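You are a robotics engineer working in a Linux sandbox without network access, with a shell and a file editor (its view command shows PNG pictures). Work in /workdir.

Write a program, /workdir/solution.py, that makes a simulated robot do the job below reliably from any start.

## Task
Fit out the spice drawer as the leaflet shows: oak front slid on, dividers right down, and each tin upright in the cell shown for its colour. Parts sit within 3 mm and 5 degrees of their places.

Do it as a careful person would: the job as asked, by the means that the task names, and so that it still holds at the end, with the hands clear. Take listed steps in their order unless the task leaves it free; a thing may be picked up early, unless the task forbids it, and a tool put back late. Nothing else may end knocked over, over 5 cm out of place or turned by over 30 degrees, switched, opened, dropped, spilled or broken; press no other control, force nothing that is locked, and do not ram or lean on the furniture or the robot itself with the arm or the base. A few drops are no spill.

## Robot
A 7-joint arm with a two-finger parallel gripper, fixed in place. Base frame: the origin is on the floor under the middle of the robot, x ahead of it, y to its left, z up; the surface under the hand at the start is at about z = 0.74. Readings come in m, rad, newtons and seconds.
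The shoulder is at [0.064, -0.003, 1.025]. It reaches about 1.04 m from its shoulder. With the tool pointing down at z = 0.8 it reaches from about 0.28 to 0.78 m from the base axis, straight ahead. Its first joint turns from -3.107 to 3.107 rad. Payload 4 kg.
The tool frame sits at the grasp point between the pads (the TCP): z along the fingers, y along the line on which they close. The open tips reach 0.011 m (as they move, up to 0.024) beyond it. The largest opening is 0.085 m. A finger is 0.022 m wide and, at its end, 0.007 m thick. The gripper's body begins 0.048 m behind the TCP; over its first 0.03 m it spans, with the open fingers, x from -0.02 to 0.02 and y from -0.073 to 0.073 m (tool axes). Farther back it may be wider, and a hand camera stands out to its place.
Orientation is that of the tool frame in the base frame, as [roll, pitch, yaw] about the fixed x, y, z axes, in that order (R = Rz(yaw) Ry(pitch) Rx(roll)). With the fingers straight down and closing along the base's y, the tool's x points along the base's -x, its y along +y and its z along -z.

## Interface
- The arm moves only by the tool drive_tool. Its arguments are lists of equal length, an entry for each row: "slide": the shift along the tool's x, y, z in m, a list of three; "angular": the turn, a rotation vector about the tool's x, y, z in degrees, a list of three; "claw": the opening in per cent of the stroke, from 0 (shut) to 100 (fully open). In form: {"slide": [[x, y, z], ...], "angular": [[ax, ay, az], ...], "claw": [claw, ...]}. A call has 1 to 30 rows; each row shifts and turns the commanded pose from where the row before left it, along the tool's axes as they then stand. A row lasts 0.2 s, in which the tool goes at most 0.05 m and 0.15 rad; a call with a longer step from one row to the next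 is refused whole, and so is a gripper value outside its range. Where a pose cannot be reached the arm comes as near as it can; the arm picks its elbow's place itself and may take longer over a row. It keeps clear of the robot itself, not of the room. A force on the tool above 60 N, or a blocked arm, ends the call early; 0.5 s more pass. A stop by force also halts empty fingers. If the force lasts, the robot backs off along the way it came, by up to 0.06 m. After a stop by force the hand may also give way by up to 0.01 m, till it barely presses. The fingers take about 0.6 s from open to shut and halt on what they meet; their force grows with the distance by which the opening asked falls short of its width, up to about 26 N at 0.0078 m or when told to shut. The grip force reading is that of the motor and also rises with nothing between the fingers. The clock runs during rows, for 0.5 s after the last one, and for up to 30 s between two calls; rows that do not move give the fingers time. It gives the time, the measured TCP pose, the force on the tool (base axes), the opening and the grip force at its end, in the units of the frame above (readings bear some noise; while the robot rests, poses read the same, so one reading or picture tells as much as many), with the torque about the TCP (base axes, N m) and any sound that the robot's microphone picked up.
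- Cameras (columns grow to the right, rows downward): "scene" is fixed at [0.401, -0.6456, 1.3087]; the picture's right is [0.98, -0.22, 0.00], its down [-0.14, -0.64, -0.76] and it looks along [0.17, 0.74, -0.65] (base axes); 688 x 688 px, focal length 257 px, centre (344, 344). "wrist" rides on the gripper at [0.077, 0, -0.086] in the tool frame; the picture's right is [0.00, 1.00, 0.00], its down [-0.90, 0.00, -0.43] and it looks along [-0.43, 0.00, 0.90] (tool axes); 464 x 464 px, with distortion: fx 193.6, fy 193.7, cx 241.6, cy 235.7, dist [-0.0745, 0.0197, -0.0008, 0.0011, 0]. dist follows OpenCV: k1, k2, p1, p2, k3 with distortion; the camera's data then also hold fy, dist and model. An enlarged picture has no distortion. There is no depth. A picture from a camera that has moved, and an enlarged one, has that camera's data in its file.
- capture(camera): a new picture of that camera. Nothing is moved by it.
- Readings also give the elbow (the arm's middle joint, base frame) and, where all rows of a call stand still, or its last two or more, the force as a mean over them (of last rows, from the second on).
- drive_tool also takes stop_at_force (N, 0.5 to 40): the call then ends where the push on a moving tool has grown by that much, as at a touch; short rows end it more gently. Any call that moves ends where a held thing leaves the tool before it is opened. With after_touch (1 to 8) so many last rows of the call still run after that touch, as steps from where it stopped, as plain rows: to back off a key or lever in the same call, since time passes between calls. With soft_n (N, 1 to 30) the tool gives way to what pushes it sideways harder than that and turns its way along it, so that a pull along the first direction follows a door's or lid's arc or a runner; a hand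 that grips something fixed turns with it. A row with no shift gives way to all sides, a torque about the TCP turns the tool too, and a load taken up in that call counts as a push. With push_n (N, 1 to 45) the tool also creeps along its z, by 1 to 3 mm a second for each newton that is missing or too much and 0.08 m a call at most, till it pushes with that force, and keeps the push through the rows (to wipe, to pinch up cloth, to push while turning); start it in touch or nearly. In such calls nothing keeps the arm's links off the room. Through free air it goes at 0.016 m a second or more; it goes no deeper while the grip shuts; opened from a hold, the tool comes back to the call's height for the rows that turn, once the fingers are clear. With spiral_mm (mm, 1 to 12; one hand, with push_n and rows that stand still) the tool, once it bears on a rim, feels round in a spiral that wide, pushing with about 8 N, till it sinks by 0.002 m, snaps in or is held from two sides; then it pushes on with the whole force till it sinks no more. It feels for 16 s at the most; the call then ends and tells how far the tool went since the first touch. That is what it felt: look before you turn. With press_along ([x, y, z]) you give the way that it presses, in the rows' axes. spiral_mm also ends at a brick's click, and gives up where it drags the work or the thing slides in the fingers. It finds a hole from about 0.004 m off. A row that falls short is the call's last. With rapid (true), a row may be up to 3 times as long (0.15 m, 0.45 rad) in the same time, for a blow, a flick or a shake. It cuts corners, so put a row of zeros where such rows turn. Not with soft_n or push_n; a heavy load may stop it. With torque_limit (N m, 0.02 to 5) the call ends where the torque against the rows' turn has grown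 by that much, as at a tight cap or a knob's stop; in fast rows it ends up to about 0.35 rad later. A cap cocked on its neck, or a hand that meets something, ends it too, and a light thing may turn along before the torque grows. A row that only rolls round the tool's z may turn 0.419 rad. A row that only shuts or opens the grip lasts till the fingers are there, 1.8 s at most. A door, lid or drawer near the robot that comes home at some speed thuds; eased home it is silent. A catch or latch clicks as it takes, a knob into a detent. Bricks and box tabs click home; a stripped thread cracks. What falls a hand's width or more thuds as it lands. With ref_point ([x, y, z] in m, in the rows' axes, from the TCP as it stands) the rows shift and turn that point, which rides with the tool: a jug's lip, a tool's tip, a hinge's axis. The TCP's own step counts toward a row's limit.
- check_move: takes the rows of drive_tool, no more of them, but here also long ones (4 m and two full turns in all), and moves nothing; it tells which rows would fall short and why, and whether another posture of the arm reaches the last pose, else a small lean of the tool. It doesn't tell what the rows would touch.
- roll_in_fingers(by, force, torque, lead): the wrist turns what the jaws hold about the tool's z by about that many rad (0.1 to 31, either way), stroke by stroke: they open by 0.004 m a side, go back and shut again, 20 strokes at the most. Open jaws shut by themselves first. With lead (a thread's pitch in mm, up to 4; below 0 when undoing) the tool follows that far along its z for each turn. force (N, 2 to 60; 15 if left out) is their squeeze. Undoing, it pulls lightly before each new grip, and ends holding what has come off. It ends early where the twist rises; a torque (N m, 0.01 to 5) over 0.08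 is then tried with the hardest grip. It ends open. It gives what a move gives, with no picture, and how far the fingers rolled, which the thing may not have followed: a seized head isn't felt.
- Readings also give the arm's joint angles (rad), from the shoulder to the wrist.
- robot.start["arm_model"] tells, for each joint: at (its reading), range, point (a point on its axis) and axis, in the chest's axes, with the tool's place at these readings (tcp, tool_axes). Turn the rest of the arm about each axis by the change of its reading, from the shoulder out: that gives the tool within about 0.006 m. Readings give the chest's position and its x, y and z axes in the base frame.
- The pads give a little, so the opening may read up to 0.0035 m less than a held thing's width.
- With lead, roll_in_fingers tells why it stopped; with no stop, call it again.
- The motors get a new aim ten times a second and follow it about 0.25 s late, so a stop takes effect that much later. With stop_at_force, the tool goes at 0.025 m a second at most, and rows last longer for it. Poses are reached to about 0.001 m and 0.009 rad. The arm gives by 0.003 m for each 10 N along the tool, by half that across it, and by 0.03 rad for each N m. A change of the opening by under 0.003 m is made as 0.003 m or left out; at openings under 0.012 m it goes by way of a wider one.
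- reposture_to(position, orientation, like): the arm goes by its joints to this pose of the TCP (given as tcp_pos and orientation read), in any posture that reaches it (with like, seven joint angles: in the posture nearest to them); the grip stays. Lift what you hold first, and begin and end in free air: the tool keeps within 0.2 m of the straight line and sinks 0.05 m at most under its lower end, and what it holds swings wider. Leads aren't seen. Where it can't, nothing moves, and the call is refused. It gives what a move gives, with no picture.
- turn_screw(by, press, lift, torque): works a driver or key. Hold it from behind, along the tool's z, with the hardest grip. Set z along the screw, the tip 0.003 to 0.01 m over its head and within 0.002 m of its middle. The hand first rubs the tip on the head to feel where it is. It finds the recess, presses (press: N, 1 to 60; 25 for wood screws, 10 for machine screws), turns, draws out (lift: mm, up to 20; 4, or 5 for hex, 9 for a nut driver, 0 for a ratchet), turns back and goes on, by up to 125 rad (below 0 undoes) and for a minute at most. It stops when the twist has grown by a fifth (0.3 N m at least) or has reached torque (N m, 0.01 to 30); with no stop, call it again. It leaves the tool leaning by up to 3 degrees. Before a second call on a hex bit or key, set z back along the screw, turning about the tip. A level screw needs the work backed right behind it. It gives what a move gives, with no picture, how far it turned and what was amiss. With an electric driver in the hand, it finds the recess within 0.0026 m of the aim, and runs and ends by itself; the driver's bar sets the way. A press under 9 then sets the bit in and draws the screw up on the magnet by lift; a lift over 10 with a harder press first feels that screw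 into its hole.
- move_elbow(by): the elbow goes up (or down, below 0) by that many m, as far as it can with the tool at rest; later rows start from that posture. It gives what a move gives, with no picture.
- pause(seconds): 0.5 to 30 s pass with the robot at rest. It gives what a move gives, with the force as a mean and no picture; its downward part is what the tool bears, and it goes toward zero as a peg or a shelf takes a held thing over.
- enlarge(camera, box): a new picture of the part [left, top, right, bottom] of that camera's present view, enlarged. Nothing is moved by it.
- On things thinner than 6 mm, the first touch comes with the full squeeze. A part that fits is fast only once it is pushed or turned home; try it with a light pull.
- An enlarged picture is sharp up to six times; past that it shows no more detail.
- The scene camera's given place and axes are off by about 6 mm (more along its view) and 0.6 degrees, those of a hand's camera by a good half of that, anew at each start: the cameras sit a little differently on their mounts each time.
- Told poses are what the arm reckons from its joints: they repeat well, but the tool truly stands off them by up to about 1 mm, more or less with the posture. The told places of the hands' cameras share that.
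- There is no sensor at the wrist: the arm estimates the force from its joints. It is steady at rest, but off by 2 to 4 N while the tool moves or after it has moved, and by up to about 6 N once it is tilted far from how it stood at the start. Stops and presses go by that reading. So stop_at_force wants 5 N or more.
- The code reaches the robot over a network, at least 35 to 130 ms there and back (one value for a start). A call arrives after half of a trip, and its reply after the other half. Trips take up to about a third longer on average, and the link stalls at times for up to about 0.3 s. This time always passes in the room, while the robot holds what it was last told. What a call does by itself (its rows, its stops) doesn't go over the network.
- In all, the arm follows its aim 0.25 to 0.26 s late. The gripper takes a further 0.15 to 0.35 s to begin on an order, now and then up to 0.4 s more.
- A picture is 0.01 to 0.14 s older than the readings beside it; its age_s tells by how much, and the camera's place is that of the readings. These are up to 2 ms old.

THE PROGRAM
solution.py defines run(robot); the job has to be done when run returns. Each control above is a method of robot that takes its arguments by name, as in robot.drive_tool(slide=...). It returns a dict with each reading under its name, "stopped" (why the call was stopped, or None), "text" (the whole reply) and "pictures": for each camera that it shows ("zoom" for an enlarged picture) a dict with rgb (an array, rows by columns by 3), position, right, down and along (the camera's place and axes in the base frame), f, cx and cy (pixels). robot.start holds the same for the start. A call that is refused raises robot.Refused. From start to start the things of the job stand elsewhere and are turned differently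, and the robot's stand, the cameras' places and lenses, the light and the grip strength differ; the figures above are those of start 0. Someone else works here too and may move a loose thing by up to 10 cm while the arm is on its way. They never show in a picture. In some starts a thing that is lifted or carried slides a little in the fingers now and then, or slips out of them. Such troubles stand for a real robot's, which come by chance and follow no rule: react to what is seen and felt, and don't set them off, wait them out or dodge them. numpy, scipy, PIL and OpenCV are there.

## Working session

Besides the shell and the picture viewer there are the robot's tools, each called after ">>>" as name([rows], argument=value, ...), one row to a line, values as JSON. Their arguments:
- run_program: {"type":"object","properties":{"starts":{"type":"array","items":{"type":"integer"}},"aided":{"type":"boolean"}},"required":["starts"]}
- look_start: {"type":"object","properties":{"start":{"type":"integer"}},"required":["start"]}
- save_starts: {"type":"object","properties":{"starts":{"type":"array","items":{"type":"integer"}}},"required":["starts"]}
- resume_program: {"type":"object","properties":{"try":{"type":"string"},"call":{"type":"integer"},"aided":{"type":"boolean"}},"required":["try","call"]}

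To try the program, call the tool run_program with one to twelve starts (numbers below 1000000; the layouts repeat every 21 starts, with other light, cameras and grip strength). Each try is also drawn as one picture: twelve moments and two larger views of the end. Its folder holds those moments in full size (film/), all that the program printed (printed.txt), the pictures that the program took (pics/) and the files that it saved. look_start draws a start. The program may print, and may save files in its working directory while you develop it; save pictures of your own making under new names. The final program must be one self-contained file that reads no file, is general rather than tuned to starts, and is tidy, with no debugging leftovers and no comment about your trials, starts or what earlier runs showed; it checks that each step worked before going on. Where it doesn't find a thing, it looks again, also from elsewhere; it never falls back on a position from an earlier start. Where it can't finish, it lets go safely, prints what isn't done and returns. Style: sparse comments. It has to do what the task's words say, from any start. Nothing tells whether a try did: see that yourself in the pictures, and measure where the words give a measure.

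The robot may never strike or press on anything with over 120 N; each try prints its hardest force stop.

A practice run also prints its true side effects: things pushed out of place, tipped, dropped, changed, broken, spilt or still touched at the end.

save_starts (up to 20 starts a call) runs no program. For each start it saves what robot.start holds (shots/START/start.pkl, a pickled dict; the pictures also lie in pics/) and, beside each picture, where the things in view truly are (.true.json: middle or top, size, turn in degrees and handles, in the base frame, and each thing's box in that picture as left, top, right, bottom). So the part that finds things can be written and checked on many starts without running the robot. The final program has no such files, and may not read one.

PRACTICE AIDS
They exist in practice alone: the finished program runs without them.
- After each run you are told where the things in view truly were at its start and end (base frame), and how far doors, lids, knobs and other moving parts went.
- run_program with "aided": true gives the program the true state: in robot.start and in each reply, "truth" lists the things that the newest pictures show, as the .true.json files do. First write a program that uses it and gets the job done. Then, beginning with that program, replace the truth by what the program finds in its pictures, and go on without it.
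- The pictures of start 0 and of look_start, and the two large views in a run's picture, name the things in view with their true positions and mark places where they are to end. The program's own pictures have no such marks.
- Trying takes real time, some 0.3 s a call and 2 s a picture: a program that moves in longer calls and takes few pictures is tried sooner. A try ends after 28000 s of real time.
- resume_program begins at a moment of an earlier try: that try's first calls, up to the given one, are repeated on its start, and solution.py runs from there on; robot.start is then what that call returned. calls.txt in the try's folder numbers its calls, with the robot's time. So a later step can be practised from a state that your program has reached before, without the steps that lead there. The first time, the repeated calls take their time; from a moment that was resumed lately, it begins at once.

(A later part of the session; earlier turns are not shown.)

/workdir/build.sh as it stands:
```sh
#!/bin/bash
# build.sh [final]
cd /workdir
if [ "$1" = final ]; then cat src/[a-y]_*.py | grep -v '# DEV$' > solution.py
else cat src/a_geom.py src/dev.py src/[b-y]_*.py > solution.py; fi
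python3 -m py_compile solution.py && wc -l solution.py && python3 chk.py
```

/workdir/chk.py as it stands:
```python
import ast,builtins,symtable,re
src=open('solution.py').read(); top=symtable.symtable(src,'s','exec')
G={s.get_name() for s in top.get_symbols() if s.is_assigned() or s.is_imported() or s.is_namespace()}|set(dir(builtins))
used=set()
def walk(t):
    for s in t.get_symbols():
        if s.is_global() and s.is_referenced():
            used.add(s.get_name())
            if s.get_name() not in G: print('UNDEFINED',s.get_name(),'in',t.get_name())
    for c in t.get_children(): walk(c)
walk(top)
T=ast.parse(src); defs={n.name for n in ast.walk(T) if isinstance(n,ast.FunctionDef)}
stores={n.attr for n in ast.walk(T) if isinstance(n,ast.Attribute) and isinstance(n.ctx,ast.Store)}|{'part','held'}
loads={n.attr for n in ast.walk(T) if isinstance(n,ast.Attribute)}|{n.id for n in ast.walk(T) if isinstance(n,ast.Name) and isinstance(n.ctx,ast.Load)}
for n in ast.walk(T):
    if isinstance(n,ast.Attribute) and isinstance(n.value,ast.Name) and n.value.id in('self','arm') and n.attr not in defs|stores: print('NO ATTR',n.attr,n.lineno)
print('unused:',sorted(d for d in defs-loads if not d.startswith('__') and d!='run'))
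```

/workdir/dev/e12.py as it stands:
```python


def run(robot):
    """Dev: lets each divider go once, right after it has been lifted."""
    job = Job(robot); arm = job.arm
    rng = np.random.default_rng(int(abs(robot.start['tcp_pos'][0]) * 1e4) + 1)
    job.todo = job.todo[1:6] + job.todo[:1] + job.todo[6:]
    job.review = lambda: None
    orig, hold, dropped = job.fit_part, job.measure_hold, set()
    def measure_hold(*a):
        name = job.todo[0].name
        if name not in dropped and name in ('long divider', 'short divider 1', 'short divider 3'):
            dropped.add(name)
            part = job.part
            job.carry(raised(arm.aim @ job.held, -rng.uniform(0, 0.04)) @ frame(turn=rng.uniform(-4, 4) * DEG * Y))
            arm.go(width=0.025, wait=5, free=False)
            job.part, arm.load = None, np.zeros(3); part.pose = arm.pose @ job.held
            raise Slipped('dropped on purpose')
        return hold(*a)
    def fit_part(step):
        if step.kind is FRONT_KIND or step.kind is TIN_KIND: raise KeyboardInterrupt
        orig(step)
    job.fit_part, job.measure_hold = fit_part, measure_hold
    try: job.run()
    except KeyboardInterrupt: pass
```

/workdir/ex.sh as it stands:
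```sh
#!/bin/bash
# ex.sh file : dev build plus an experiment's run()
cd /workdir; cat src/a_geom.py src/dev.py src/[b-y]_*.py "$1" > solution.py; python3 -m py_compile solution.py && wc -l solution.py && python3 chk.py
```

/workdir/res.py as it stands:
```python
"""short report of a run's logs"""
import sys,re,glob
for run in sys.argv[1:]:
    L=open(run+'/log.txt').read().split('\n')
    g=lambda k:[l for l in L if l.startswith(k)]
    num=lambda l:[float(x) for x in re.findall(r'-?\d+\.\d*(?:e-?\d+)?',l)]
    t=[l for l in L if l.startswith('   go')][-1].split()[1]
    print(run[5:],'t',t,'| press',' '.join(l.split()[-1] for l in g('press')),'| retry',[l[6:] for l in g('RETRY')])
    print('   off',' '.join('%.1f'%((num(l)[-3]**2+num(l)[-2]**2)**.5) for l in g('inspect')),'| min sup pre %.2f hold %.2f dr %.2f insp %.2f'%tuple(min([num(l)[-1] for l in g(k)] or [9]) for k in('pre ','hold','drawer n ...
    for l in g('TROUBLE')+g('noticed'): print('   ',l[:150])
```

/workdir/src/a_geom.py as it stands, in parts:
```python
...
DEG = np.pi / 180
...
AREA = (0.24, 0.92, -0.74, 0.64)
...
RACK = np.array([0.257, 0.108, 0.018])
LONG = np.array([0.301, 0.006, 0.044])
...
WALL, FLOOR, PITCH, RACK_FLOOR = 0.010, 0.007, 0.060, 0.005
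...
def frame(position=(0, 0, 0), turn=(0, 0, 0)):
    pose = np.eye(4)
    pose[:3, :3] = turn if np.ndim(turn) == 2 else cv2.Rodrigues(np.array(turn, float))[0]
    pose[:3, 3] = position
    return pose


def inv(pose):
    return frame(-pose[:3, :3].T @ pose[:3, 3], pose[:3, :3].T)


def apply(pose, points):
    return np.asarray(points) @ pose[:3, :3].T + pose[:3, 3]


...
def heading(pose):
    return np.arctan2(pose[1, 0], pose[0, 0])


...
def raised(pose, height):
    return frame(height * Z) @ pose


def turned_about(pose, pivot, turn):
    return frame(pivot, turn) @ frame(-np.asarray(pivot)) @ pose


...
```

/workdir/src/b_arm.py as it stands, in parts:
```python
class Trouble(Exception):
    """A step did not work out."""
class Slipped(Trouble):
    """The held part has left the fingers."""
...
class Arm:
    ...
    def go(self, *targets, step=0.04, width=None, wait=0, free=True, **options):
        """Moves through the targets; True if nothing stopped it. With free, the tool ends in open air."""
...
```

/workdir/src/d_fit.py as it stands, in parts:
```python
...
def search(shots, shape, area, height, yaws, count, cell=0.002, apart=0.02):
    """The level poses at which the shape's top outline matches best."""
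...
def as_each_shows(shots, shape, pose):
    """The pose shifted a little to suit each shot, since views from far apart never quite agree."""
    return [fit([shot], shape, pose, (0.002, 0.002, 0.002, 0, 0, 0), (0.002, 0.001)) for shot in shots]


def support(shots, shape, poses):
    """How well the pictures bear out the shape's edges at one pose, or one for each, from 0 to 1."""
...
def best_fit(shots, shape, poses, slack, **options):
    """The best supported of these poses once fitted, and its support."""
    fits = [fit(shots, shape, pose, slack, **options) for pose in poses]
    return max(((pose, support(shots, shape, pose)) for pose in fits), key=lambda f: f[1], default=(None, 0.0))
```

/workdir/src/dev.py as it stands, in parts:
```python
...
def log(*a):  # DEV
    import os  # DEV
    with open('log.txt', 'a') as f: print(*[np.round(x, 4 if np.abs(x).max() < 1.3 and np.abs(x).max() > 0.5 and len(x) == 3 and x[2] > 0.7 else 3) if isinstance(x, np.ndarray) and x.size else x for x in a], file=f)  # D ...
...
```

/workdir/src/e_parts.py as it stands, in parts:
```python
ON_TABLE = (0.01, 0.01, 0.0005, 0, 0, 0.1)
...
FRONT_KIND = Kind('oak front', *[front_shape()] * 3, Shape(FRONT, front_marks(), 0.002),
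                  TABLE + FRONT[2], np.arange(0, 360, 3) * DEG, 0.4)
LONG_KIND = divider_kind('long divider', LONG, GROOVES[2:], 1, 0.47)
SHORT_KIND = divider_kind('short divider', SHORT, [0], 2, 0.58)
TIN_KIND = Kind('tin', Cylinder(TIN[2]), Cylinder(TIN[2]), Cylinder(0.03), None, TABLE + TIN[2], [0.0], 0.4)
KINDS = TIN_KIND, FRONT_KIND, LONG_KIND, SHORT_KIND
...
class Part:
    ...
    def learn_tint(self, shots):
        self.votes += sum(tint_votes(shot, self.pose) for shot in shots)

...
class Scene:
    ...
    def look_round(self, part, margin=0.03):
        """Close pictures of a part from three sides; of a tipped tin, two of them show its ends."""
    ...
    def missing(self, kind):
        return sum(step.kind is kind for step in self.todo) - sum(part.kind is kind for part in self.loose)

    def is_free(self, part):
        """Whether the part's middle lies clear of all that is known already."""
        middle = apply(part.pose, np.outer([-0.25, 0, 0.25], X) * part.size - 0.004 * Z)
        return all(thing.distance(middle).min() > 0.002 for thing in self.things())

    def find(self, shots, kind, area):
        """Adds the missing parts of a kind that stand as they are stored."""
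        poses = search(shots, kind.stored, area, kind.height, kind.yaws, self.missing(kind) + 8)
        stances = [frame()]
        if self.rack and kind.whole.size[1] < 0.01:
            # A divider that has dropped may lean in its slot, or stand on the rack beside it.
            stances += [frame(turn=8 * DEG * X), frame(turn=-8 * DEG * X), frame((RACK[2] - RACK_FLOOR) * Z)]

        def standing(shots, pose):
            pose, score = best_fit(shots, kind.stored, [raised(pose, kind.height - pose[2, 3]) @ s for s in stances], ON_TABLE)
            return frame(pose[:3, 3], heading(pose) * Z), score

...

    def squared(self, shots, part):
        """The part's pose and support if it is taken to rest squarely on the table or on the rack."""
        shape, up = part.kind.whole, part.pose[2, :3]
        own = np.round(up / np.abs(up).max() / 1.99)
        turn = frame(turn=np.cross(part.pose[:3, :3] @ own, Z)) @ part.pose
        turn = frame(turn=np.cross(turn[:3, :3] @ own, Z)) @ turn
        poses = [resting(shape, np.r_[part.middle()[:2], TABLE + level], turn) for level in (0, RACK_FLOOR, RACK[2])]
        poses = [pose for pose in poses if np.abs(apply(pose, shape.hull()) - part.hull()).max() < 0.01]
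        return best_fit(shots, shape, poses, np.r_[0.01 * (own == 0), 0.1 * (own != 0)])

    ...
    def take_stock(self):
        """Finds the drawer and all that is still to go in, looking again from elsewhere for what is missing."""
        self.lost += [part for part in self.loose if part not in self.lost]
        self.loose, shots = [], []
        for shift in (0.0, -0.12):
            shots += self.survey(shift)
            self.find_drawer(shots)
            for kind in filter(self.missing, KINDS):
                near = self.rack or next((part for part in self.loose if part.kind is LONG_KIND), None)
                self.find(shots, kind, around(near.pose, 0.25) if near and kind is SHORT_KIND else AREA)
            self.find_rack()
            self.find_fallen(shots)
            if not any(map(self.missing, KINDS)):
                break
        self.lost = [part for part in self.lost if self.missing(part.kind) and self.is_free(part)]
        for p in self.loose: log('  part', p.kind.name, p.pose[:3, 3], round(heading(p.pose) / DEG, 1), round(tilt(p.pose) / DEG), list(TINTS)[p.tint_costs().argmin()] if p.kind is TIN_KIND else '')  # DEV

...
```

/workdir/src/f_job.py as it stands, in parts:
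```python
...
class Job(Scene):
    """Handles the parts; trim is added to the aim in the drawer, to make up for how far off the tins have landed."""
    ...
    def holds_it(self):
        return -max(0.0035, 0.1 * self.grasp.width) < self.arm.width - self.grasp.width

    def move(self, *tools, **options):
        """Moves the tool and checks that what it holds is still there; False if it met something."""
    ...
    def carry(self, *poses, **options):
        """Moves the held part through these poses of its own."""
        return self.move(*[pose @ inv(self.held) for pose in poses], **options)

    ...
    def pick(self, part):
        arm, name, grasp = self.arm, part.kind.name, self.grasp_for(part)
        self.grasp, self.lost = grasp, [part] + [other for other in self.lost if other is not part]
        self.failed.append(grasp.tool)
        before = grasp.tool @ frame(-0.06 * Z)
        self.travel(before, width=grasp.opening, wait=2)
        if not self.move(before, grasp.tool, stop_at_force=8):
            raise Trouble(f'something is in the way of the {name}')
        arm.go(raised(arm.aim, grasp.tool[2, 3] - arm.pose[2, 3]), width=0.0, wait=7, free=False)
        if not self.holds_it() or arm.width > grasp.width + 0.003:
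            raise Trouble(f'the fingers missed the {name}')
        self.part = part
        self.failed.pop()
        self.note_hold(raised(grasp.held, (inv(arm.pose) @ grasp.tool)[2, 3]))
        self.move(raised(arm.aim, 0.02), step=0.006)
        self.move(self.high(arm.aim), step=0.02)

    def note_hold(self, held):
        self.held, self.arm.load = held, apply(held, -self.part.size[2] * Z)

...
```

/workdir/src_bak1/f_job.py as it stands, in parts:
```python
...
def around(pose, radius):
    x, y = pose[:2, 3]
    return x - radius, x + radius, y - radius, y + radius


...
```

```bash
cd /workdir && python3 - <<'E'
s=open('src/e_parts.py').read()
a=s.index("    def find(self, shots, kind, area):")
b=s.index("    def squared(self, shots, part):")
s=s[:a]+'''    def standing(self, shots, kind, guesses):
        """The best fit for a part that stands as it is stored, and its support."""
        stances = [frame()]
        if self.rack and kind.whole.size[1] < 0.01:
            # A divider that has dropped may lean in its slot, or stand on the rack beside it.
            stances += [frame(turn=8 * DEG * X), frame(turn=-8 * DEG * X), frame((RACK[2] - RACK_FLOOR) * Z)]
        poses = [raised(guess, kind.height - guess[2, 3]) @ stance for guess in guesses for stance in stances]
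        pose, score = best_fit(shots, kind.stored, poses, ON_TABLE)
        return Part(kind, frame(pose[:3, 3], heading(pose) * Z)), score

    def candidates(self, shots, kind):
        """Standing parts of a kind that the shots may show, with their support; the likeliest first."""
        near = self.rack or next((part for part in self.loose if part.kind is LONG_KIND), None)
        area = around(near.pose, 0.25) if near and kind is SHORT_KIND else AREA
        poses = search(shots, kind.stored, area, kind.height, kind.yaws, self.missing(kind) + 8)
        fits = [self.standing(shots, kind, [pose]) for pose in poses]
        log('find', kind.name, np.round([score for _, score in fits], 2))  # DEV
        return [fits[k] for k in np.argsort([0.02 * k - score for k, (_, score) in enumerate(fits)])]

    def add(self, part, shots):
        if part.kind is TIN_KIND:
            part.learn_tint(shots)
        self.loose.append(part)

    def find(self, shots):
        """Adds the missing parts that stand: first those that show clearly, then those that a closer look bears out."""
        doubtful, misses = [], Counter()
        for kind in filter(self.missing, KINDS):
            for part, score in self.candidates(shots, kind):
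                if score > kind.sure and self.missing(kind) and self.is_free(part):
                    self.add(part, shots)
                elif score > kind.sure / 2.5:
                    doubtful.append(part)
        for part in doubtful:
            kind = part.kind
            if self.missing(kind) and misses[kind.name] < 3 and self.is_free(part):
                close, yaws = self.look_round(part), heading(part.pose) + np.arange(-2, 3) * DEG
                guesses = search(close, kind.stored, around(part.pose, 0.012), kind.height, yaws, 2, 0.001, 0.003)
                part, score = self.standing(close, kind, [part.pose] + guesses)
                score = max(score, support(close, kind.stored, as_each_shows(close, kind.stored, part.pose)))
                log('closer', kind.name, part.pose[:3, 3], 0.0, round(score, 2))  # DEV
                if score > 0.7 * kind.sure and self.is_free(part):
                    self.add(part, shots + close)
                else:
                    misses[kind.name] += 1

'''+s[b:]
old='''            for kind in filter(self.missing, KINDS):
                near = self.rack or next((part for part in self.loose if part.kind is LONG_KIND), None)
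                self.find(shots, kind, around(near.pose, 0.25) if near and kind is SHORT_KIND else AREA)
'''
assert old in s
s=s.replace(old,"            self.find(shots)\n")
open('src/e_parts.py','w').write(s)
s=open('src/f_job.py').read()
old='''        if not self.move(before, grasp.tool, stop_at_force=8):
            raise Trouble(f'something is in the way of the {name}')
        arm.go(raised(arm.aim, grasp.tool[2, 3] - arm.pose[2, 3]), width=0.0, wait=7, free=False)
'''
new='''        if not self.move(before, grasp.tool, stop_at_force=8):
            raise Trouble(f'something is in the way of the {name}')
        if grasp.width == LONG[2]:
            # To catch a divider's edges, the fingertips have to scrape along what it lies on.
            arm.go(raised(arm.aim, grasp.tool[2, 3] - arm.pose[2, 3] - 0.004), wait=1, free=False)
        arm.go(raised(arm.aim, min(grasp.tool[2, 3] - arm.pose[2, 3], 0)), width=0.0, wait=7, free=False)
'''
assert old in s
s=s.replace(old,new)
open('src/f_job.py','w').write(s)
E
grep -n "note_hold(raised(grasp" src/f_job.py
```

```text
194:        self.note_hold(raised(grasp.held, (inv(arm.pose) @ grasp.tool)[2, 3]))
```

```bash
cd /workdir && python3 - <<'E'
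s=open('src/f_job.py').read()
old=s[s.index("        if grasp.width == LONG[2]:"):s.index("        if not self.holds_it() or arm.width > grasp.width + 0.003:")]
new='''        # To catch a flat divider's edges, the fingertips have to scrape along what it lies on.
        sink = 0.004 * (grasp.width == LONG[2])
        arm.go(raised(arm.aim, grasp.tool[2, 3] - sink - arm.pose[2, 3]), free=False)
        arm.go(width=0.0, wait=7, free=False)
'''
s=s.replace(old,new)
s=s.replace("self.note_hold(raised(grasp.held, (inv(arm.pose) @ grasp.tool)[2, 3]))","self.note_hold(frame((inv(arm.pose) @ grasp.tool)[:3, 3] * (X + Z)) @ grasp.held)")
open('src/f_job.py','w').write(s)
E
./ex.sh dev/e12.py; cat dev/e8.py
```

```text
1652 solution.py
unused: []


def mess(job, rng, which='fls', fall=0):
    """Dev: drops boards on purpose."""
    arm = job.arm
    front = [p for p in job.loose if p.kind is FRONT_KIND]
    long = [p for p in job.loose if p.kind is LONG_KIND]
    shorts = [p for p in job.loose if p.kind is SHORT_KIND]
    parts = front * ('f' in which) + [shorts[rng.integers(len(shorts))]] * ('s' in which) + long * ('l' in which)
    for part in parts:
        try:
            job.locate(part); job.pick(part)
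            pose = arm.aim @ job.held; side = fall or rng.choice([-1, 1])
            if part.kind is FRONT_KIND:
                pose = turned_about(raised(part.pose, 0.012), part.pose[:3, 3] - 0.08 * Z, part.pose[:3, 0] * side * 24 * DEG)
            else:
                pose = raised(pose, -rng.uniform(0, 0.04)) @ frame((rng.uniform(-0.008, 0.008), side * rng.uniform(0.003, 0.012), 0), rng.uniform(-3, 3, 3) * DEG)
                pose = pose @ frame(turn=rng.choice([-1, 1]) * 12 * DEG * X)
            job.carry(pose)
            arm.go(width=part.size[1] + 0.03, wait=6, free=False)
            job.part, arm.load = None, np.zeros(3); part.pose = pose
            arm.go(arm.aim @ frame(-0.05 * Z), step=0.02); arm.go(job.high(arm.aim))
        except Trouble as e:
            log('mess', e); job.let_go()
    log('TROUBLE (made on purpose)', arm.t)



def run(robot):
    job = Job(robot); arm = job.arm
    job.take_stock()
    rng = np.random.default_rng(int(abs(robot.start['tcp_pos'][0]) * 1e4) + 1)
    mess(job, rng, ['s', 'l', 'ls', 's'][rng.integers(4)])
    job.todo = job.todo[1:6] + job.todo[:1] + job.todo[6:]
    job.review = lambda: None
    orig = job.fit_part
    def fit_part(step):
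        if step.kind in (FRONT_KIND, TIN_KIND): raise KeyboardInterrupt
        orig(step)
    job.fit_part = fit_part
    try: job.run()
    except KeyboardInterrupt: pass
```

>>> run_program(starts=[68,63])

```text
start 68: the program ran to its end; ended at 449 s after 234 calls; force stops 0; side effects: none; picture: runs/035_start68/film.png
truly, at the start (base frame, m): oak drawer front middle [0.757, -0.377, 0.786], turned -4.0 degrees; long divider middle [0.774, -0.068, 0.767], turned -79.0 degrees; short divider middle [0.715, -0.157, 0.767], turned -79.0 degrees; short divider middle [0.685, -0.008, 0.767], turned -79.0 degrees; short divider middle [0.752, -0.15, 0.767], turned -79.0 degrees; short divider middle [0.722, -0.001, 0.767], turned -79.0 degrees; cinnamon tin middle [0.634, 0.244, 0.782], turned -95.0 degrees; paprika tin middle [0.395, 0.049, 0.782], turned -102.0 degrees; turmeric tin middle [0.491, -0.484, 0.782], turned -70.0 degrees; thyme tin middle [0.743, 0.135, 0.782], turned -82.0 degrees; cloves tin middle [0.564, 0.212, 0.782], turned -87.0 degrees; ginger tin middle [0.687, -0.316, 0.782], turned -126.0 degrees; poppy seeds tin middle [0.713, 0.226, 0.782], turned -77.0 degrees; mace tin middle [0.632, 0.127, 0.782], turned -87.0 degrees; nutmeg tin middle [0.694, -0.397, 0.782], turned -82.0 degrees; juniper tin middle [0.491, -0.405, 0.782], turned -87.0 degrees
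truly, at the end (base frame, m): oak drawer front middle [0.757, -0.377, 0.786], turned -4.0 degrees; long divider middle [0.566, -0.108, 0.769], turned 90.0 degrees; short divider middle [0.566, -0.078, 0.769], turned 180.0 degrees; short divider middle [0.567, -0.198, 0.769], turned -180.0 degrees; short divider middle [0.566, -0.018, 0.769], turned 180.0 degrees; short divider middle [0.567, -0.138, 0.769], turned 180.0 degrees; paprika tin middle [0.395, 0.049, 0.782], turned -102.0 degrees; turmeric tin middle [0.491, -0.484, 0.782], turned -70.0 degrees; thyme tin middle [0.743, 0.135, 0.782], turned -82.0 degrees; ginger tin middle [0.687, -0.316, 0.782], turned -126.0 degrees; poppy seeds tin middle [0.713, 0.226, 0.782], turned -77.0 degrees; nutmeg tin middle [0.694, -0.397, 0.782], turned -82.0 degrees; juniper tin middle [0.491, -0.405, 0.782], turned -87.0 degrees; spice drawer box middle [0.567, -0.111, 0.769], turned -90.0 degrees; slotted divider stand middle [0.742, -0.074, 0.749], turned -80.0 degrees; leaflet middle [0.927, -0.11, 0.873], turned -90.0 degrees
long divider: dropped on purpose
short divider 1: dropped on purpose
short divider 3: dropped on purpose

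start 63: the program ran to its end; ended at 543 s after 282 calls; force stops 0; side effects: none; picture: runs/035_start63/film.png
truly, at the start (base frame, m): oak drawer front middle [0.751, -0.314, 0.786], turned 14.0 degrees; long divider middle [0.785, -0.006, 0.767], turned -85.0 degrees; short divider middle [0.715, -0.088, 0.767], turned -85.0 degrees; short divider middle [0.703, 0.063, 0.767], turned -85.0 degrees; short divider middle [0.753, -0.085, 0.767], turned -85.0 degrees; short divider middle [0.741, 0.066, 0.767], turned -85.0 degrees; cinnamon tin middle [0.505, 0.166, 0.782], turned -154.0 degrees; paprika tin middle [0.388, 0.165, 0.782], turned 8.0 degrees; turmeric tin middle [0.42, -0.275, 0.782], turned -114.0 degrees; thyme tin middle [0.71, 0.175, 0.782], turned -78.0 degrees; cloves tin middle [0.566, 0.255, 0.782], turned 50.0 degrees; ginger tin middle [0.635, -0.302, 0.782], turned 130.0 degrees; poppy seeds tin middle [0.746, 0.271, 0.782], turned -94.0 degrees; mace tin middle [0.594, 0.148, 0.782], turned -100.0 degrees; nutmeg tin middle [0.597, -0.395, 0.782], turned -82.0 degrees; juniper tin middle [0.528, -0.283, 0.782], turned -68.0 degrees
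truly, at the end (base frame, m): oak drawer front middle [0.751, -0.314, 0.786], turned 14.0 degrees; long divider middle [0.566, -0.063, 0.769], turned 90.0 degrees; short divider middle [0.566, -0.093, 0.769], turned -180.0 degrees; short divider middle [0.566, 0.027, 0.769], turned 180.0 degrees; short divider middle [0.566, -0.154, 0.769], turned -180.0 degrees; short divider middle [0.566, -0.034, 0.769], turned -180.0 degrees; paprika tin middle [0.388, 0.165, 0.782], turned 8.0 degrees; turmeric tin middle [0.42, -0.275, 0.782], turned -114.0 degrees; thyme tin middle [0.71, 0.175, 0.782], turned -78.0 degrees; ginger tin middle [0.635, -0.302, 0.782], turned 130.0 degrees; poppy seeds tin middle [0.746, 0.271, 0.782], turned -94.0 degrees; mace tin middle [0.594, 0.148, 0.782], turned -100.0 degrees; nutmeg tin middle [0.597, -0.395, 0.782], turned -82.0 degrees; juniper tin middle [0.528, -0.283, 0.782], turned -68.0 degrees; spice drawer box middle [0.566, -0.067, 0.769], turned -90.0 degrees; slotted divider stand middle [0.75, -0.009, 0.749], turned -85.0 degrees
long divider: dropped on purpose
short divider 1: dropped on purpose
short divider 3: dropped on purpose
```

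```bash
cd /workdir && python3 res.py runs/035_*; grep -h '^grasp.*0.044' runs/035_*/log.txt; cat > dev/e14.py <<'E'


def run(robot):
    """Dev: lays the long divider, or a short one, flat on the rack, then does the dividers."""
    job = Job(robot); arm = job.arm
    rng = np.random.default_rng(int(abs(robot.start['tcp_pos'][0]) * 1e4) + 1)
    job.todo = job.todo[1:6] + job.todo[:1] + job.todo[6:]
    job.review = lambda: None
    orig, hold, dropped = job.fit_part, job.measure_hold, set()
    def measure_hold(*a):
        name = job.todo[0].name
        if name not in dropped and name in ('long divider', 'short divider 4'):
            dropped.add(name)
            part = job.part
            out = np.sign(apply(inv(part.pose), job.rack.pose[:3, 3])[1]) * -1
            pose = raised(part.pose, 0.016) @ frame((0, -out * (0.014 if part.kind is LONG_KIND else 0.008), 0))
            pose = turned_about(pose, apply(pose, -0.044 * Z), -out * 20 * DEG * pose[:3, 0] * (1 if part.kind is LONG_KIND else -1))
            job.carry(raised(pose, 0.04), pose)
            arm.go(width=0.06, wait=5, free=False)
            job.part, arm.load = None, np.zeros(3); part.pose = arm.pose @ job.held
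            raise Slipped('dropped on purpose')
        return hold(*a)
    def fit_part(step):
        if step.kind is FRONT_KIND or step.kind is TIN_KIND: raise KeyboardInterrupt
        orig(step)
    job.fit_part, job.measure_hold = fit_part, measure_hold
    try: job.run()
    except KeyboardInterrupt: pass
E
./ex.sh dev/e14.py
```

```text
035_start63 t 543.1 | press 0.1 0.2 -0.1 0.1 0.0 | retry []
   off 0.9 0.4 0.7 1.8 1.1 | min sup pre 0.61 hold 0.20 dr 0.60 insp 0.48 margin 0 closer 8
    TROUBLE 107.9 dropped on purpose
    TROUBLE 224.2 dropped on purpose
    TROUBLE 408.0 dropped on purpose
035_start68 t 449.0 | press -1.3 -1.2 -1.3 -1.3 -1.3 | retry []
   off 1.4 0.4 0.4 0.6 1.3 | min sup pre 0.61 hold 0.54 dr 0.63 insp 0.53 margin 0 closer 0
    TROUBLE 70.8 dropped on purpose
    TROUBLE 175.9 dropped on purpose
    TROUBLE 319.0 dropped on purpose
1655 solution.py
unused: []
```

>>> run_program(starts=[68,64,66])

```text
start 68: the program ran to its end; ended at 789 s after 328 calls; force stops 0; side effects: none; picture: runs/036_start68/film.png
truly, at the start (base frame, m): oak drawer front middle [0.757, -0.377, 0.786], turned -4.0 degrees; long divider middle [0.774, -0.068, 0.767], turned -79.0 degrees; short divider middle [0.715, -0.157, 0.767], turned -79.0 degrees; short divider middle [0.685, -0.008, 0.767], turned -79.0 degrees; short divider middle [0.752, -0.15, 0.767], turned -79.0 degrees; short divider middle [0.722, -0.001, 0.767], turned -79.0 degrees; cinnamon tin middle [0.634, 0.244, 0.782], turned -95.0 degrees; paprika tin middle [0.395, 0.049, 0.782], turned -102.0 degrees; turmeric tin middle [0.491, -0.484, 0.782], turned -70.0 degrees; thyme tin middle [0.743, 0.135, 0.782], turned -82.0 degrees; cloves tin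 middle [0.564, 0.212, 0.782], turned -87.0 degrees; ginger tin middle [0.687, -0.316, 0.782], turned -126.0 degrees; poppy seeds tin middle [0.713, 0.226, 0.782], turned -77.0 degrees; mace tin middle [0.632, 0.127, 0.782], turned -87.0 degrees; nutmeg tin middle [0.694, -0.397, 0.782], turned -82.0 degrees; juniper tin middle [0.491, -0.405, 0.782], turned -87.0 degrees
truly, at the end (base frame, m): oak drawer front middle [0.757, -0.377, 0.786], turned -4.0 degrees; long divider middle [0.567, -0.109, 0.769], turned -90.0 degrees; short divider middle [0.567, -0.139, 0.769], turned 180.0 degrees; short divider middle [0.566, -0.079, 0.769], turned 180.0 degrees; short divider middle [0.567, -0.019, 0.769], turned 180.0 degrees; short divider middle [0.567, -0.199, 0.769], turned 180.0 degrees; paprika tin middle [0.395, 0.049, 0.782], turned -102.0 degrees; turmeric tin middle [0.491, -0.484, 0.782], turned -70.0 degrees; thyme tin middle [0.743, 0.135, 0.782], turned -82.0 degrees; ginger tin middle [0.687, -0.316, 0.782], turned -126.0 degrees; poppy seeds tin middle [0.713, 0.226, 0.782], turned -77.0 degrees; nutmeg tin middle [0.71, -0.395, 0.782], turned -108.0 degrees; juniper tin middle [0.491, -0.405, 0.782], turned -87.0 degrees; spice drawer box middle [0.567, -0.112, 0.769], turned -90.0 degrees; slotted divider stand middle [0.737, -0.075, 0.749], turned -79.0 degrees; leaflet middle [0.927, -0.11, 0.873], turned -90.0 degrees
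long divider: dropped on purpose
short divider 4: dropped on purpose

start 64: the program ran to its end; ended at 548 s after 250 calls; force stops 0; side effects: none; picture: runs/036_start64/film.png
truly, at the start (base frame, m): oak drawer front middle [0.721, -0.293, 0.786], turned -35.0 degrees; long divider middle [0.786, 0.022, 0.767], turned -95.0 degrees; short divider middle [0.703, -0.046, 0.767], turned -95.0 degrees; short divider middle [0.718, 0.105, 0.767], turned -95.0 degrees; short divider middle [0.741, -0.05, 0.767], turned -95.0 degrees; short divider middle [0.755, 0.102, 0.767], turned -95.0 degrees; cinnamon tin middle [0.639, 0.317, 0.782], turned -157.0 degrees; paprika tin middle [0.412, 0.111, 0.782], turned 94.0 degrees; turmeric tin middle [0.403, -0.364, 0.782], turned -152.0 degrees; thyme tin middle [0.698, 0.233, 0.782], turned -60.0 degrees; cloves tin middle [0.517, 0.221, 0.782], turned -60.0 degrees; ginger tin middle [0.703, -0.161, 0.782], turned -151.0 degrees; poppy seeds tin middle [0.768, 0.318, 0.782], turned -139.0 degrees; mace tin middle [0.613, 0.213, 0.782], turned -81.0 degrees; nutmeg tin middle [0.551, -0.28, 0.782], turned -40.0 degrees; juniper tin middle [0.44, -0.218, 0.782], turned -62.0 degrees
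truly, at the end (base frame, m): oak drawer front middle [0.721, -0.293, 0.786], turned -35.0 degrees; long divider middle [0.573, -0.007, 0.769], turned 90.0 degrees; short divider middle [0.573, 0.083, 0.769], turned 180.0 degrees; short divider middle [0.573, -0.037, 0.769], turned 180.0 degrees; short divider middle [0.573, 0.023, 0.769], turned 180.0 degrees; short divider middle [0.572, -0.097, 0.769], turned -180.0 degrees; cinnamon tin middle [0.639, 0.317, 0.782], turned -157.0 degrees; paprika tin middle [0.412, 0.111, 0.782], turned 94.0 degrees; turmeric tin middle [0.403, -0.364, 0.782], turned -152.0 degrees; thyme tin middle [0.698, 0.233, 0.782], turned -60.0 degrees; ginger tin middle [0.703, -0.161, 0.782], turned -151.0 degrees; poppy seeds tin middle [0.768, 0.318, 0.782], turned -139.0 degrees; nutmeg tin middle [0.551, -0.28, 0.782], turned -40.0 degrees; juniper tin middle [0.44, -0.218, 0.782], turned -62.0 degrees; spice drawer box middle [0.573, -0.01, 0.769], turned -90.0 degrees; slotted divider stand middle [0.749, 0.026, 0.749], turned -96.0 degrees
long divider: dropped on purpose
short divider 4: dropped on purpose

start 66: the program ran to its end; ended at 563 s after 250 calls; force stops 0; side effects: none; picture: runs/036_start66/film.png
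truly, at the start (base frame, m): oak drawer front middle [0.753, -0.295, 0.786], turned 37.0 degrees; long divider middle [0.766, 0.046, 0.767], turned -94.0 degrees; short divider middle [0.685, -0.024, 0.767], turned -94.0 degrees; short divider middle [0.695, 0.127, 0.767], turned -94.0 degrees; short divider middle [0.723, -0.027, 0.767], turned -94.0 degrees; short divider middle [0.733, 0.125, 0.767], turned -94.0 degrees; cinnamon tin middle [0.608, 0.315, 0.782], turned -124.0 degrees; paprika tin middle [0.538, 0.208, 0.782], turned -90.0 degrees; turmeric tin middle [0.429, -0.255, 0.782], turned -84.0 degrees; thyme tin middle [0.702, 0.233, 0.782], turned -74.0 degrees; cloves tin middle [0.464, 0.339, 0.782], turned -37.0 degrees; ginger tin middle [0.615, -0.238, 0.782], turned -102.0 degrees; poppy seeds tin middle [0.683, 0.316, 0.782], turned -94.0 degrees; mace tin middle [0.624, 0.22, 0.782], turned -92.0 degrees; nutmeg tin middle [0.603, -0.365, 0.782], turned -94.0 degrees; juniper tin middle [0.509, -0.292, 0.782], turned -33.0 degrees
truly, at the end (base frame, m): oak drawer front middle [0.753, -0.295, 0.786], turned 37.0 degrees; long divider middle [0.575, -0.011, 0.769], turned 90.0 degrees; short divider middle [0.575, 0.019, 0.769], turned -180.0 degrees; short divider middle [0.575, 0.079, 0.769], turned -180.0 degrees; short divider middle [0.575, -0.042, 0.769], turned -180.0 degrees; short divider middle [0.576, -0.101, 0.769], turned 0.0 degrees; cinnamon tin middle [0.608, 0.315, 0.782], turned -124.0 degrees; paprika tin middle [0.538, 0.208, 0.782], turned -90.0 degrees; turmeric tin middle [0.429, -0.255, 0.782], turned -84.0 degrees; thyme tin middle [0.702, 0.233, 0.782], turned -74.0 degrees; cloves tin middle [0.464, 0.339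, 0.782], turned -37.0 degrees; ginger tin middle [0.615, -0.238, 0.782], turned -102.0 degrees; poppy seeds tin middle [0.683, 0.316, 0.782], turned -94.0 degrees; mace tin middle [0.624, 0.22, 0.782], turned -92.0 degrees; nutmeg tin middle [0.603, -0.365, 0.782], turned -94.0 degrees; juniper tin middle [0.509, -0.292, 0.782], turned -33.0 degrees
long divider: dropped on purpose
short divider 4: dropped on purpose
```

```bash
cd /workdir && python3 res.py runs/036_*; for r in runs/036_*; do echo $r; grep -h '^grasp\|^aside\|^near\|TROUBLE\|^closer' $r/log.txt | cut -c1-140 | uniq | head -40; done
```

```text
036_start64 t 548.2 | press -0.2 -0.1 -0.2 0.0 -0.3 | retry []
   off 0.1 0.8 1.1 0.6 1.0 | min sup pre 0.56 hold 0.50 dr 0.52 insp 0.43 margin 0 closer 1
    TROUBLE 73.9 dropped on purpose
    TROUBLE 335.2 dropped on purpose
036_start66 t 562.9 | press 0.1 0.0 0.1 0.0 -0.2 | retry []
   off 0.3 1.6 1.8 1.7 1.7 | min sup pre 0.65 hold 0.50 dr 0.62 insp 0.49 margin 0 closer 1
    TROUBLE 75.7 dropped on purpose
    TROUBLE 332.1 dropped on purpose
036_start68 t 788.5 | press -1.6 -1.4 -1.3 -1.4 -1.4 | retry []
   off 0.8 0.5 0.4 0.3 0.4 | min sup pre 0.66 hold 0.54 dr 0.67 insp 0.56 margin 0 closer 0
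    TROUBLE 72.1 dropped on purpose
    TROUBLE 543.3 dropped on purpose
runs/036_start64
grasp long divider 0.33 [0.7856 0.0223 0.7859] yaw 85 lean [-0.096 -0.995  0.   ] 0.006 0.022 pad [ 0.     0.    -3.079]
grasp long divider 0.33 [0.7858 0.0221 0.7859] yaw 84 lean [-0.096 -0.995  0.   ] 0.006 0.022 pad [ 0.     0.    -3.079]
TROUBLE 73.9 dropped on purpose
closer long divider [0.7724 0.0229 0.8025] 0.0 0.58
grasp long divider 1.97 [0.7724 0.0229 0.7994] yaw 85 lean [-0. -0.  0.] 0.006 0.022 pad [ 0.     0.    -3.079]
grasp long divider 2.29 [0.7724 0.0221 0.8184] yaw 85 lean [ 0.  0. -0.] 0.006 0.022 pad [ 0.     0.    15.921]
grasp short divider 0.0 [ 0.7033 -0.0463  0.7928] yaw 85 lean [-0. -0.  0.] 0.006 0.022 pad [0.    0.    3.921]
grasp short divider 0.0 [ 0.7033 -0.0465  0.7928] yaw 84 lean [ 0.  0. -0.] 0.006 0.022 pad [0.    0.    3.921]
grasp short divider 0.0 [ 0.741  -0.0499  0.7928] yaw 85 lean [-0. -0.  0.] 0.006 0.022 pad [0.    0.    3.921]
grasp short divider 0.0 [ 0.7411 -0.0503  0.7928] yaw 85 lean [ 0.  0. -0.] 0.006 0.022 pad [0.    0.    3.921]
grasp short divider 0.0 [0.7179 0.105  0.7929] yaw 84 lean [-0. -0.  0.] 0.006 0.022 pad [0.    0.    3.921]
grasp short divider 0.0 [0.7179 0.1046 0.7929] yaw 84 lean [-0.  0.  0.] 0.006 0.022 pad [0.    0.    3.921]
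grasp short divider 0.0 [0.7556 0.1014 0.7929] yaw 84 lean [-0. -0.  0.] 0.006 0.022 pad [0.    0.    3.921]
grasp short divider 0.0 [0.7559 0.1012 0.7929] yaw 84 lean [-0.  0.  0.] 0.006 0.022 pad [0.    0.    3.921]
TROUBLE 335.2 dropped on purpose
near short divider [0.7303 0.1035 0.7609] 84 90 support 0.65 square 0.65 0.8
near short divider [0.7302 0.1039 0.7606] 84 90 support 0.67 square 0.64 0.83
grasp short divider 6.98 [0.731  0.1117 0.7824] yaw 84 lean [37.307 -3.798  0.   ] 0.044 0.055999999999999994 pad [  7.872 -21.419 -22.   ]
aside [ 0.4236 -0.2536  0.8004] 90.0 lean (array([ 0.3984, -0.6901,  0.    ]), np.float64(-1.9840818956456077))
near short divider [ 0.4136 -0.2332  0.7991] 31 90 support 0.57 square 0.15 0.37
grasp short divider 1.48 [ 0.4256 -0.2359  0.8627] yaw -66 lean [28.945 24.883 -0.   ] 0.006 0.026000000000000002 pad [ 64.174  -0.    -13.5
aside [ 0.54  -0.425  0.784] 0.0 lean (array([ 0.4581, -0.7935,  0.    ]), np.float64(1.3460187169709288))
near short divider [ 0.5389 -0.4259  0.762 ] 30 0 support 0.59 square 0.59 0.63
grasp short divider 0.0 [ 0.5389 -0.4258  0.7879] yaw 30 lean [-0. -0.  0.] 0.006 0.022 pad [0.    0.    3.921]
grasp short divider 0.0 [ 0.5388 -0.4262  0.7879] yaw 30 lean [-0. -0.  0.] 0.006 0.022 pad [0.    0.    3.921]
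runs/036_start66
grasp long divider 0.22 [0.7663 0.047  0.7858] yaw 86 lean [-0. -0.  0.] 0.006 0.022 pad [ 0.     0.    -3.079]
grasp long divider 0.23 [0.7665 0.0466 0.7857] yaw 86 lean [ 0. -0.  0.] 0.006 0.022 pad [ 0.     0.    -3.079]
TROUBLE 75.7 dropped on purpose
grasp long divider 1.97 [0.754  0.0468 0.7988] yaw -94 lean [ 0.  0. -0.] 0.006 0.022 pad [ 0.     0.    -3.079]
grasp long divider 2.17 [0.7544 0.0478 0.8192] yaw 86 lean [-7.984  0.512  0.   ] 0.006 0.022 pad [ 1.937  0.    17.219]
grasp short divider 0.0 [0.6957 0.1272 0.7923] yaw 86 lean [-0. -0.  0.] 0.006 0.022 pad [0.    0.    3.921]
grasp short divider 0.0 [0.6957 0.1273 0.7923] yaw 86 lean [-0.  0.  0.] 0.006 0.022 pad [0.    0.    3.921]
grasp short divider 0.0 [ 0.686  -0.0238  0.7927] yaw 86 lean [-0. -0.  0.] 0.006 0.022 pad [0.    0.    3.921]
grasp short divider 0.0 [ 0.6857 -0.0243  0.7926] yaw 86 lean [ 0. -0.  0.] 0.006 0.022 pad [0.    0.    3.921]
grasp short divider 0.0 [ 0.724  -0.0261  0.7927] yaw 86 lean [-0. -0.  0.] 0.006 0.022 pad [0.    0.    3.921]
grasp short divider 0.0 [ 0.7242 -0.0265  0.7927] yaw 86 lean [-0.  0.  0.] 0.006 0.022 pad [0.    0.    3.921]
grasp short divider 0.0 [0.7337 0.1248 0.7923] yaw 86 lean [-0. -0.  0.] 0.006 0.022 pad [0.    0.    3.921]
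grasp short divider 0.0 [0.7344 0.1248 0.7922] yaw 86 lean [-0.  0.  0.] 0.006 0.022 pad [0.    0.    3.921]
TROUBLE 332.1 dropped on purpose
closer short divider [0.7627 0.1186 0.7891] 0.0 0.25
near short divider [0.7077 0.1268 0.7609] -94 90 support 0.66 square 0.64 0.81
near short divider [0.7083 0.1267 0.7605] 86 90 support 0.73 square 0.69 0.89
grasp short divider 7.13 [0.7088 0.1345 0.7824] yaw 86 lean [37.429 -2.304  0.   ] 0.044 0.055999999999999994 pad [  7.872 -21.419 -22.   ]
aside [ 0.4429 -0.2909  0.8004] 90.0 lean (array([ 0.7697, -0.2063,  0.    ]), np.float64(-1.121325624104423))
near short divider [ 0.4229 -0.284   0.8   ] -105 90 support 0.56 square 0.15 0.47
grasp short divider 1.36 [ 0.4333 -0.2779  0.8636] yaw -21 lean [ 3.441 37.982 -0.   ] 0.006 0.026000000000000002 pad [-64.174   0.    -13.5
aside [ 0.54  -0.46   0.784] 0.0 lean (array([-0.    , -0.9163,  0.    ]), np.float64(0.8359099813765489))
near short divider [ 0.5399 -0.4599  0.7611] 180 1 support 0.63 square 0.56 0.61
grasp short divider 0.0 [ 0.5398 -0.46    0.7879] yaw -180 lean [ 0.  0. -0.] 0.006 0.022 pad [0.    0.    3.921]
grasp short divider 0.0 [ 0.5402 -0.4606  0.7879] yaw 180 lean [ 0.  0. -0.] 0.006 0.022 pad [0.    0.    3.921]
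runs/036_start68
grasp long divider 0.19 [ 0.7729 -0.0669  0.7861] yaw 101 lean [ 0. -0.  0.] 0.006 0.022 pad [ 0.     0.    -3.079]
grasp long divider 0.2 [ 0.7728 -0.067   0.786 ] yaw 101 lean [ 0.  0. -0.] 0.006 0.022 pad [ 0.     0.    -3.079]
TROUBLE 72.1 dropped on purpose
near long divider [ 0.7716 -0.0652  0.7604] -81 89 support 0.52 square 0.52 0.86
near long divider [ 0.7713 -0.0658  0.7602] 98 91 support 0.65 square 0.63 0.82
grasp short divider 0.89 [0.7208 0.0004 0.7931] yaw 102 lean [ 0. -0.  0.] 0.006 0.022 pad [0.    0.    3.921]
grasp short divider 0.89 [ 0.721  -0.001   0.7931] yaw 102 lean [-0. -0.  0.] 0.006 0.022 pad [0.    0.    3.921]
aside [ 0.61  -0.425  0.784] 0.0 lean (array([-0.,  0.,  0.]), np.float64(-0.3894011882891184))
near short divider [ 0.6091 -0.4242  0.7617] 120 0 support 0.60 square 0.59 0.52
near long divider [ 0.7711 -0.0653  0.7597] -81 91 support 0.66 square 0.61 0.8
grasp long divider 6.98 [ 0.7679 -0.0438  0.7824] yaw -81 lean [-37.078  -5.612   0.   ] 0.044 0.055999999999999994 pad [-22.128 -21.419 -22
aside [ 0.4914 -0.4511  0.8902] 90.0 lean (array([-0.5845,  0.5845,  0.    ]), np.float64(1.5663671062005662))
near long divider [ 0.5053 -0.4679  0.8897] 47 90 support 0.59 square 0.21 0.67
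grasp long divider 2.57 [ 0.4882 -0.4718  1.0523] yaw -47 lean [-27.358 -36.084   0.   ] 0.006 0.026000000000000002 pad [-162.193   -0.     
aside [ 0.4   -0.39   0.784] 0.0 lean (array([-0.7854, -0.    ,  0.    ]), np.float64(2.159416929237472))
near long divider [ 0.3988 -0.3916  0.7623] -91 1 support 0.65 square 0.63 0.59
grasp long divider 0.42 [ 0.399  -0.386   0.7833] yaw -90 lean [-23.999   0.201   0.   ] 0.006 0.022 pad [-5.662  0.    -0.673]
grasp long divider 0.42 [ 0.3989 -0.386   0.7833] yaw -91 lean [-23.999   0.248   0.   ] 0.006 0.022 pad [-5.662  0.    -0.673]
grasp short divider 0.0 [ 0.7507 -0.1486  0.7931] yaw 101 lean [ 0. -0.  0.] 0.006 0.022 pad [0.    0.    3.921]
grasp short divider 0.0 [ 0.7507 -0.1498  0.7931] yaw 101 lean [ 0.  0. -0.] 0.006 0.022 pad [0.    0.    3.921]
grasp short divider 0.0 [ 0.6839 -0.0072  0.793 ] yaw 101 lean [ 0. -0.  0.] 0.006 0.022 pad [0.    0.    3.921]
grasp short divider 0.0 [ 0.6835 -0.0085  0.793 ] yaw 101 lean [-0.  0.  0.] 0.006 0.022 pad [0.    0.    3.921]
grasp short divider 0.0 [ 0.7138 -0.1563  0.7931] yaw 101 lean [ 0. -0.  0.] 0.006 0.022 pad [0.    0.    3.921]
grasp short divider 0.0 [ 0.7134 -0.1572  0.7931] yaw 102 lean [ 0.  0. -0.] 0.006 0.022 pad [0.    0.    3.921]
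grasp short divider 0.28 [ 0.6073 -0.4209  0.79  ] yaw 120 lean [-13.841  -8.027   0.   ] 0.006 0.022 pad [3.837 0.    6.026]
grasp short divider 0.28 [ 0.6075 -0.4222  0.79  ] yaw 120 lean [-13.845  -8.02    0.   ] 0.006 0.022 pad [3.837 0.    6.026]
TROUBLE 543.3 dropped on purpose
near short divider [ 0.6332 -0.411   0.7439] 120 91 support 0.57 square 0.57 0.81
near short divider [ 0.6335 -0.4114  0.7424] 120 91 support 0.59 square 0.56 0.79
grasp short divider 12.41 [ 0.6104 -0.3744  0.7645] yaw -59 lean [ 7.98   1.235 -0.   ] 0.044 0.055999999999999994 pad [ 43.472  20.458 -22.
aside [ 0.6313 -0.4193  0.743 ] 90.0 lean (array([ 0.1264,  0.0339, -0.    ]), np.float64(-0.6893394670105075))
near short divider [ 0.6104 -0.4263  0.7422] 106 91 support 0.60 square 0.54 0.81
grasp short divider 7.08 [ 0.6127 -0.434   0.7644] yaw -74 lean [-36.097 -10.16    0.   ] 0.044 0.055999999999999994 pad [ -7.872  21.419 -2
aside [0.4229 0.0245 0.8004] 90.0 lean (array([ 0.7697,  0.2063, -0.    ]), np.float64(-1.3079111796572223))
near short divider [0.4004 0.0206 0.8007] 104 90 support 0.59 square 0.25 0.58
grasp short divider 1.24 [0.4082 0.0301 0.8635] yaw 8 lean [-16.334  42.397   0.   ] 0.006 0.026000000000000002 pad [ 63.193   0.    -12.156
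aside [ 0.575 -0.46   0.784] 0.0 lean (array([-0.7854,  0.    ,  0.    ]), np.float64(-0.914829599517057))
near short divider [ 0.5745 -0.4601  0.7619] -90 1 support 0.64 square 0.62 0.62
grasp short divider 0.47 [ 0.5745 -0.4581  0.7892] yaw -90 lean [-8.     0.038  0.   ] 0.006 0.022 pad [-1.937  0.     5.219]
grasp short divider 0.42 [ 0.575  -0.4578  0.7892] yaw -90 lean [-8.     0.025  0.   ] 0.006 0.022 pad [-1.937  0.     5.219]
```

```bash
cd /workdir && ./build.sh
```

```text
1627 solution.py
unused: []
```

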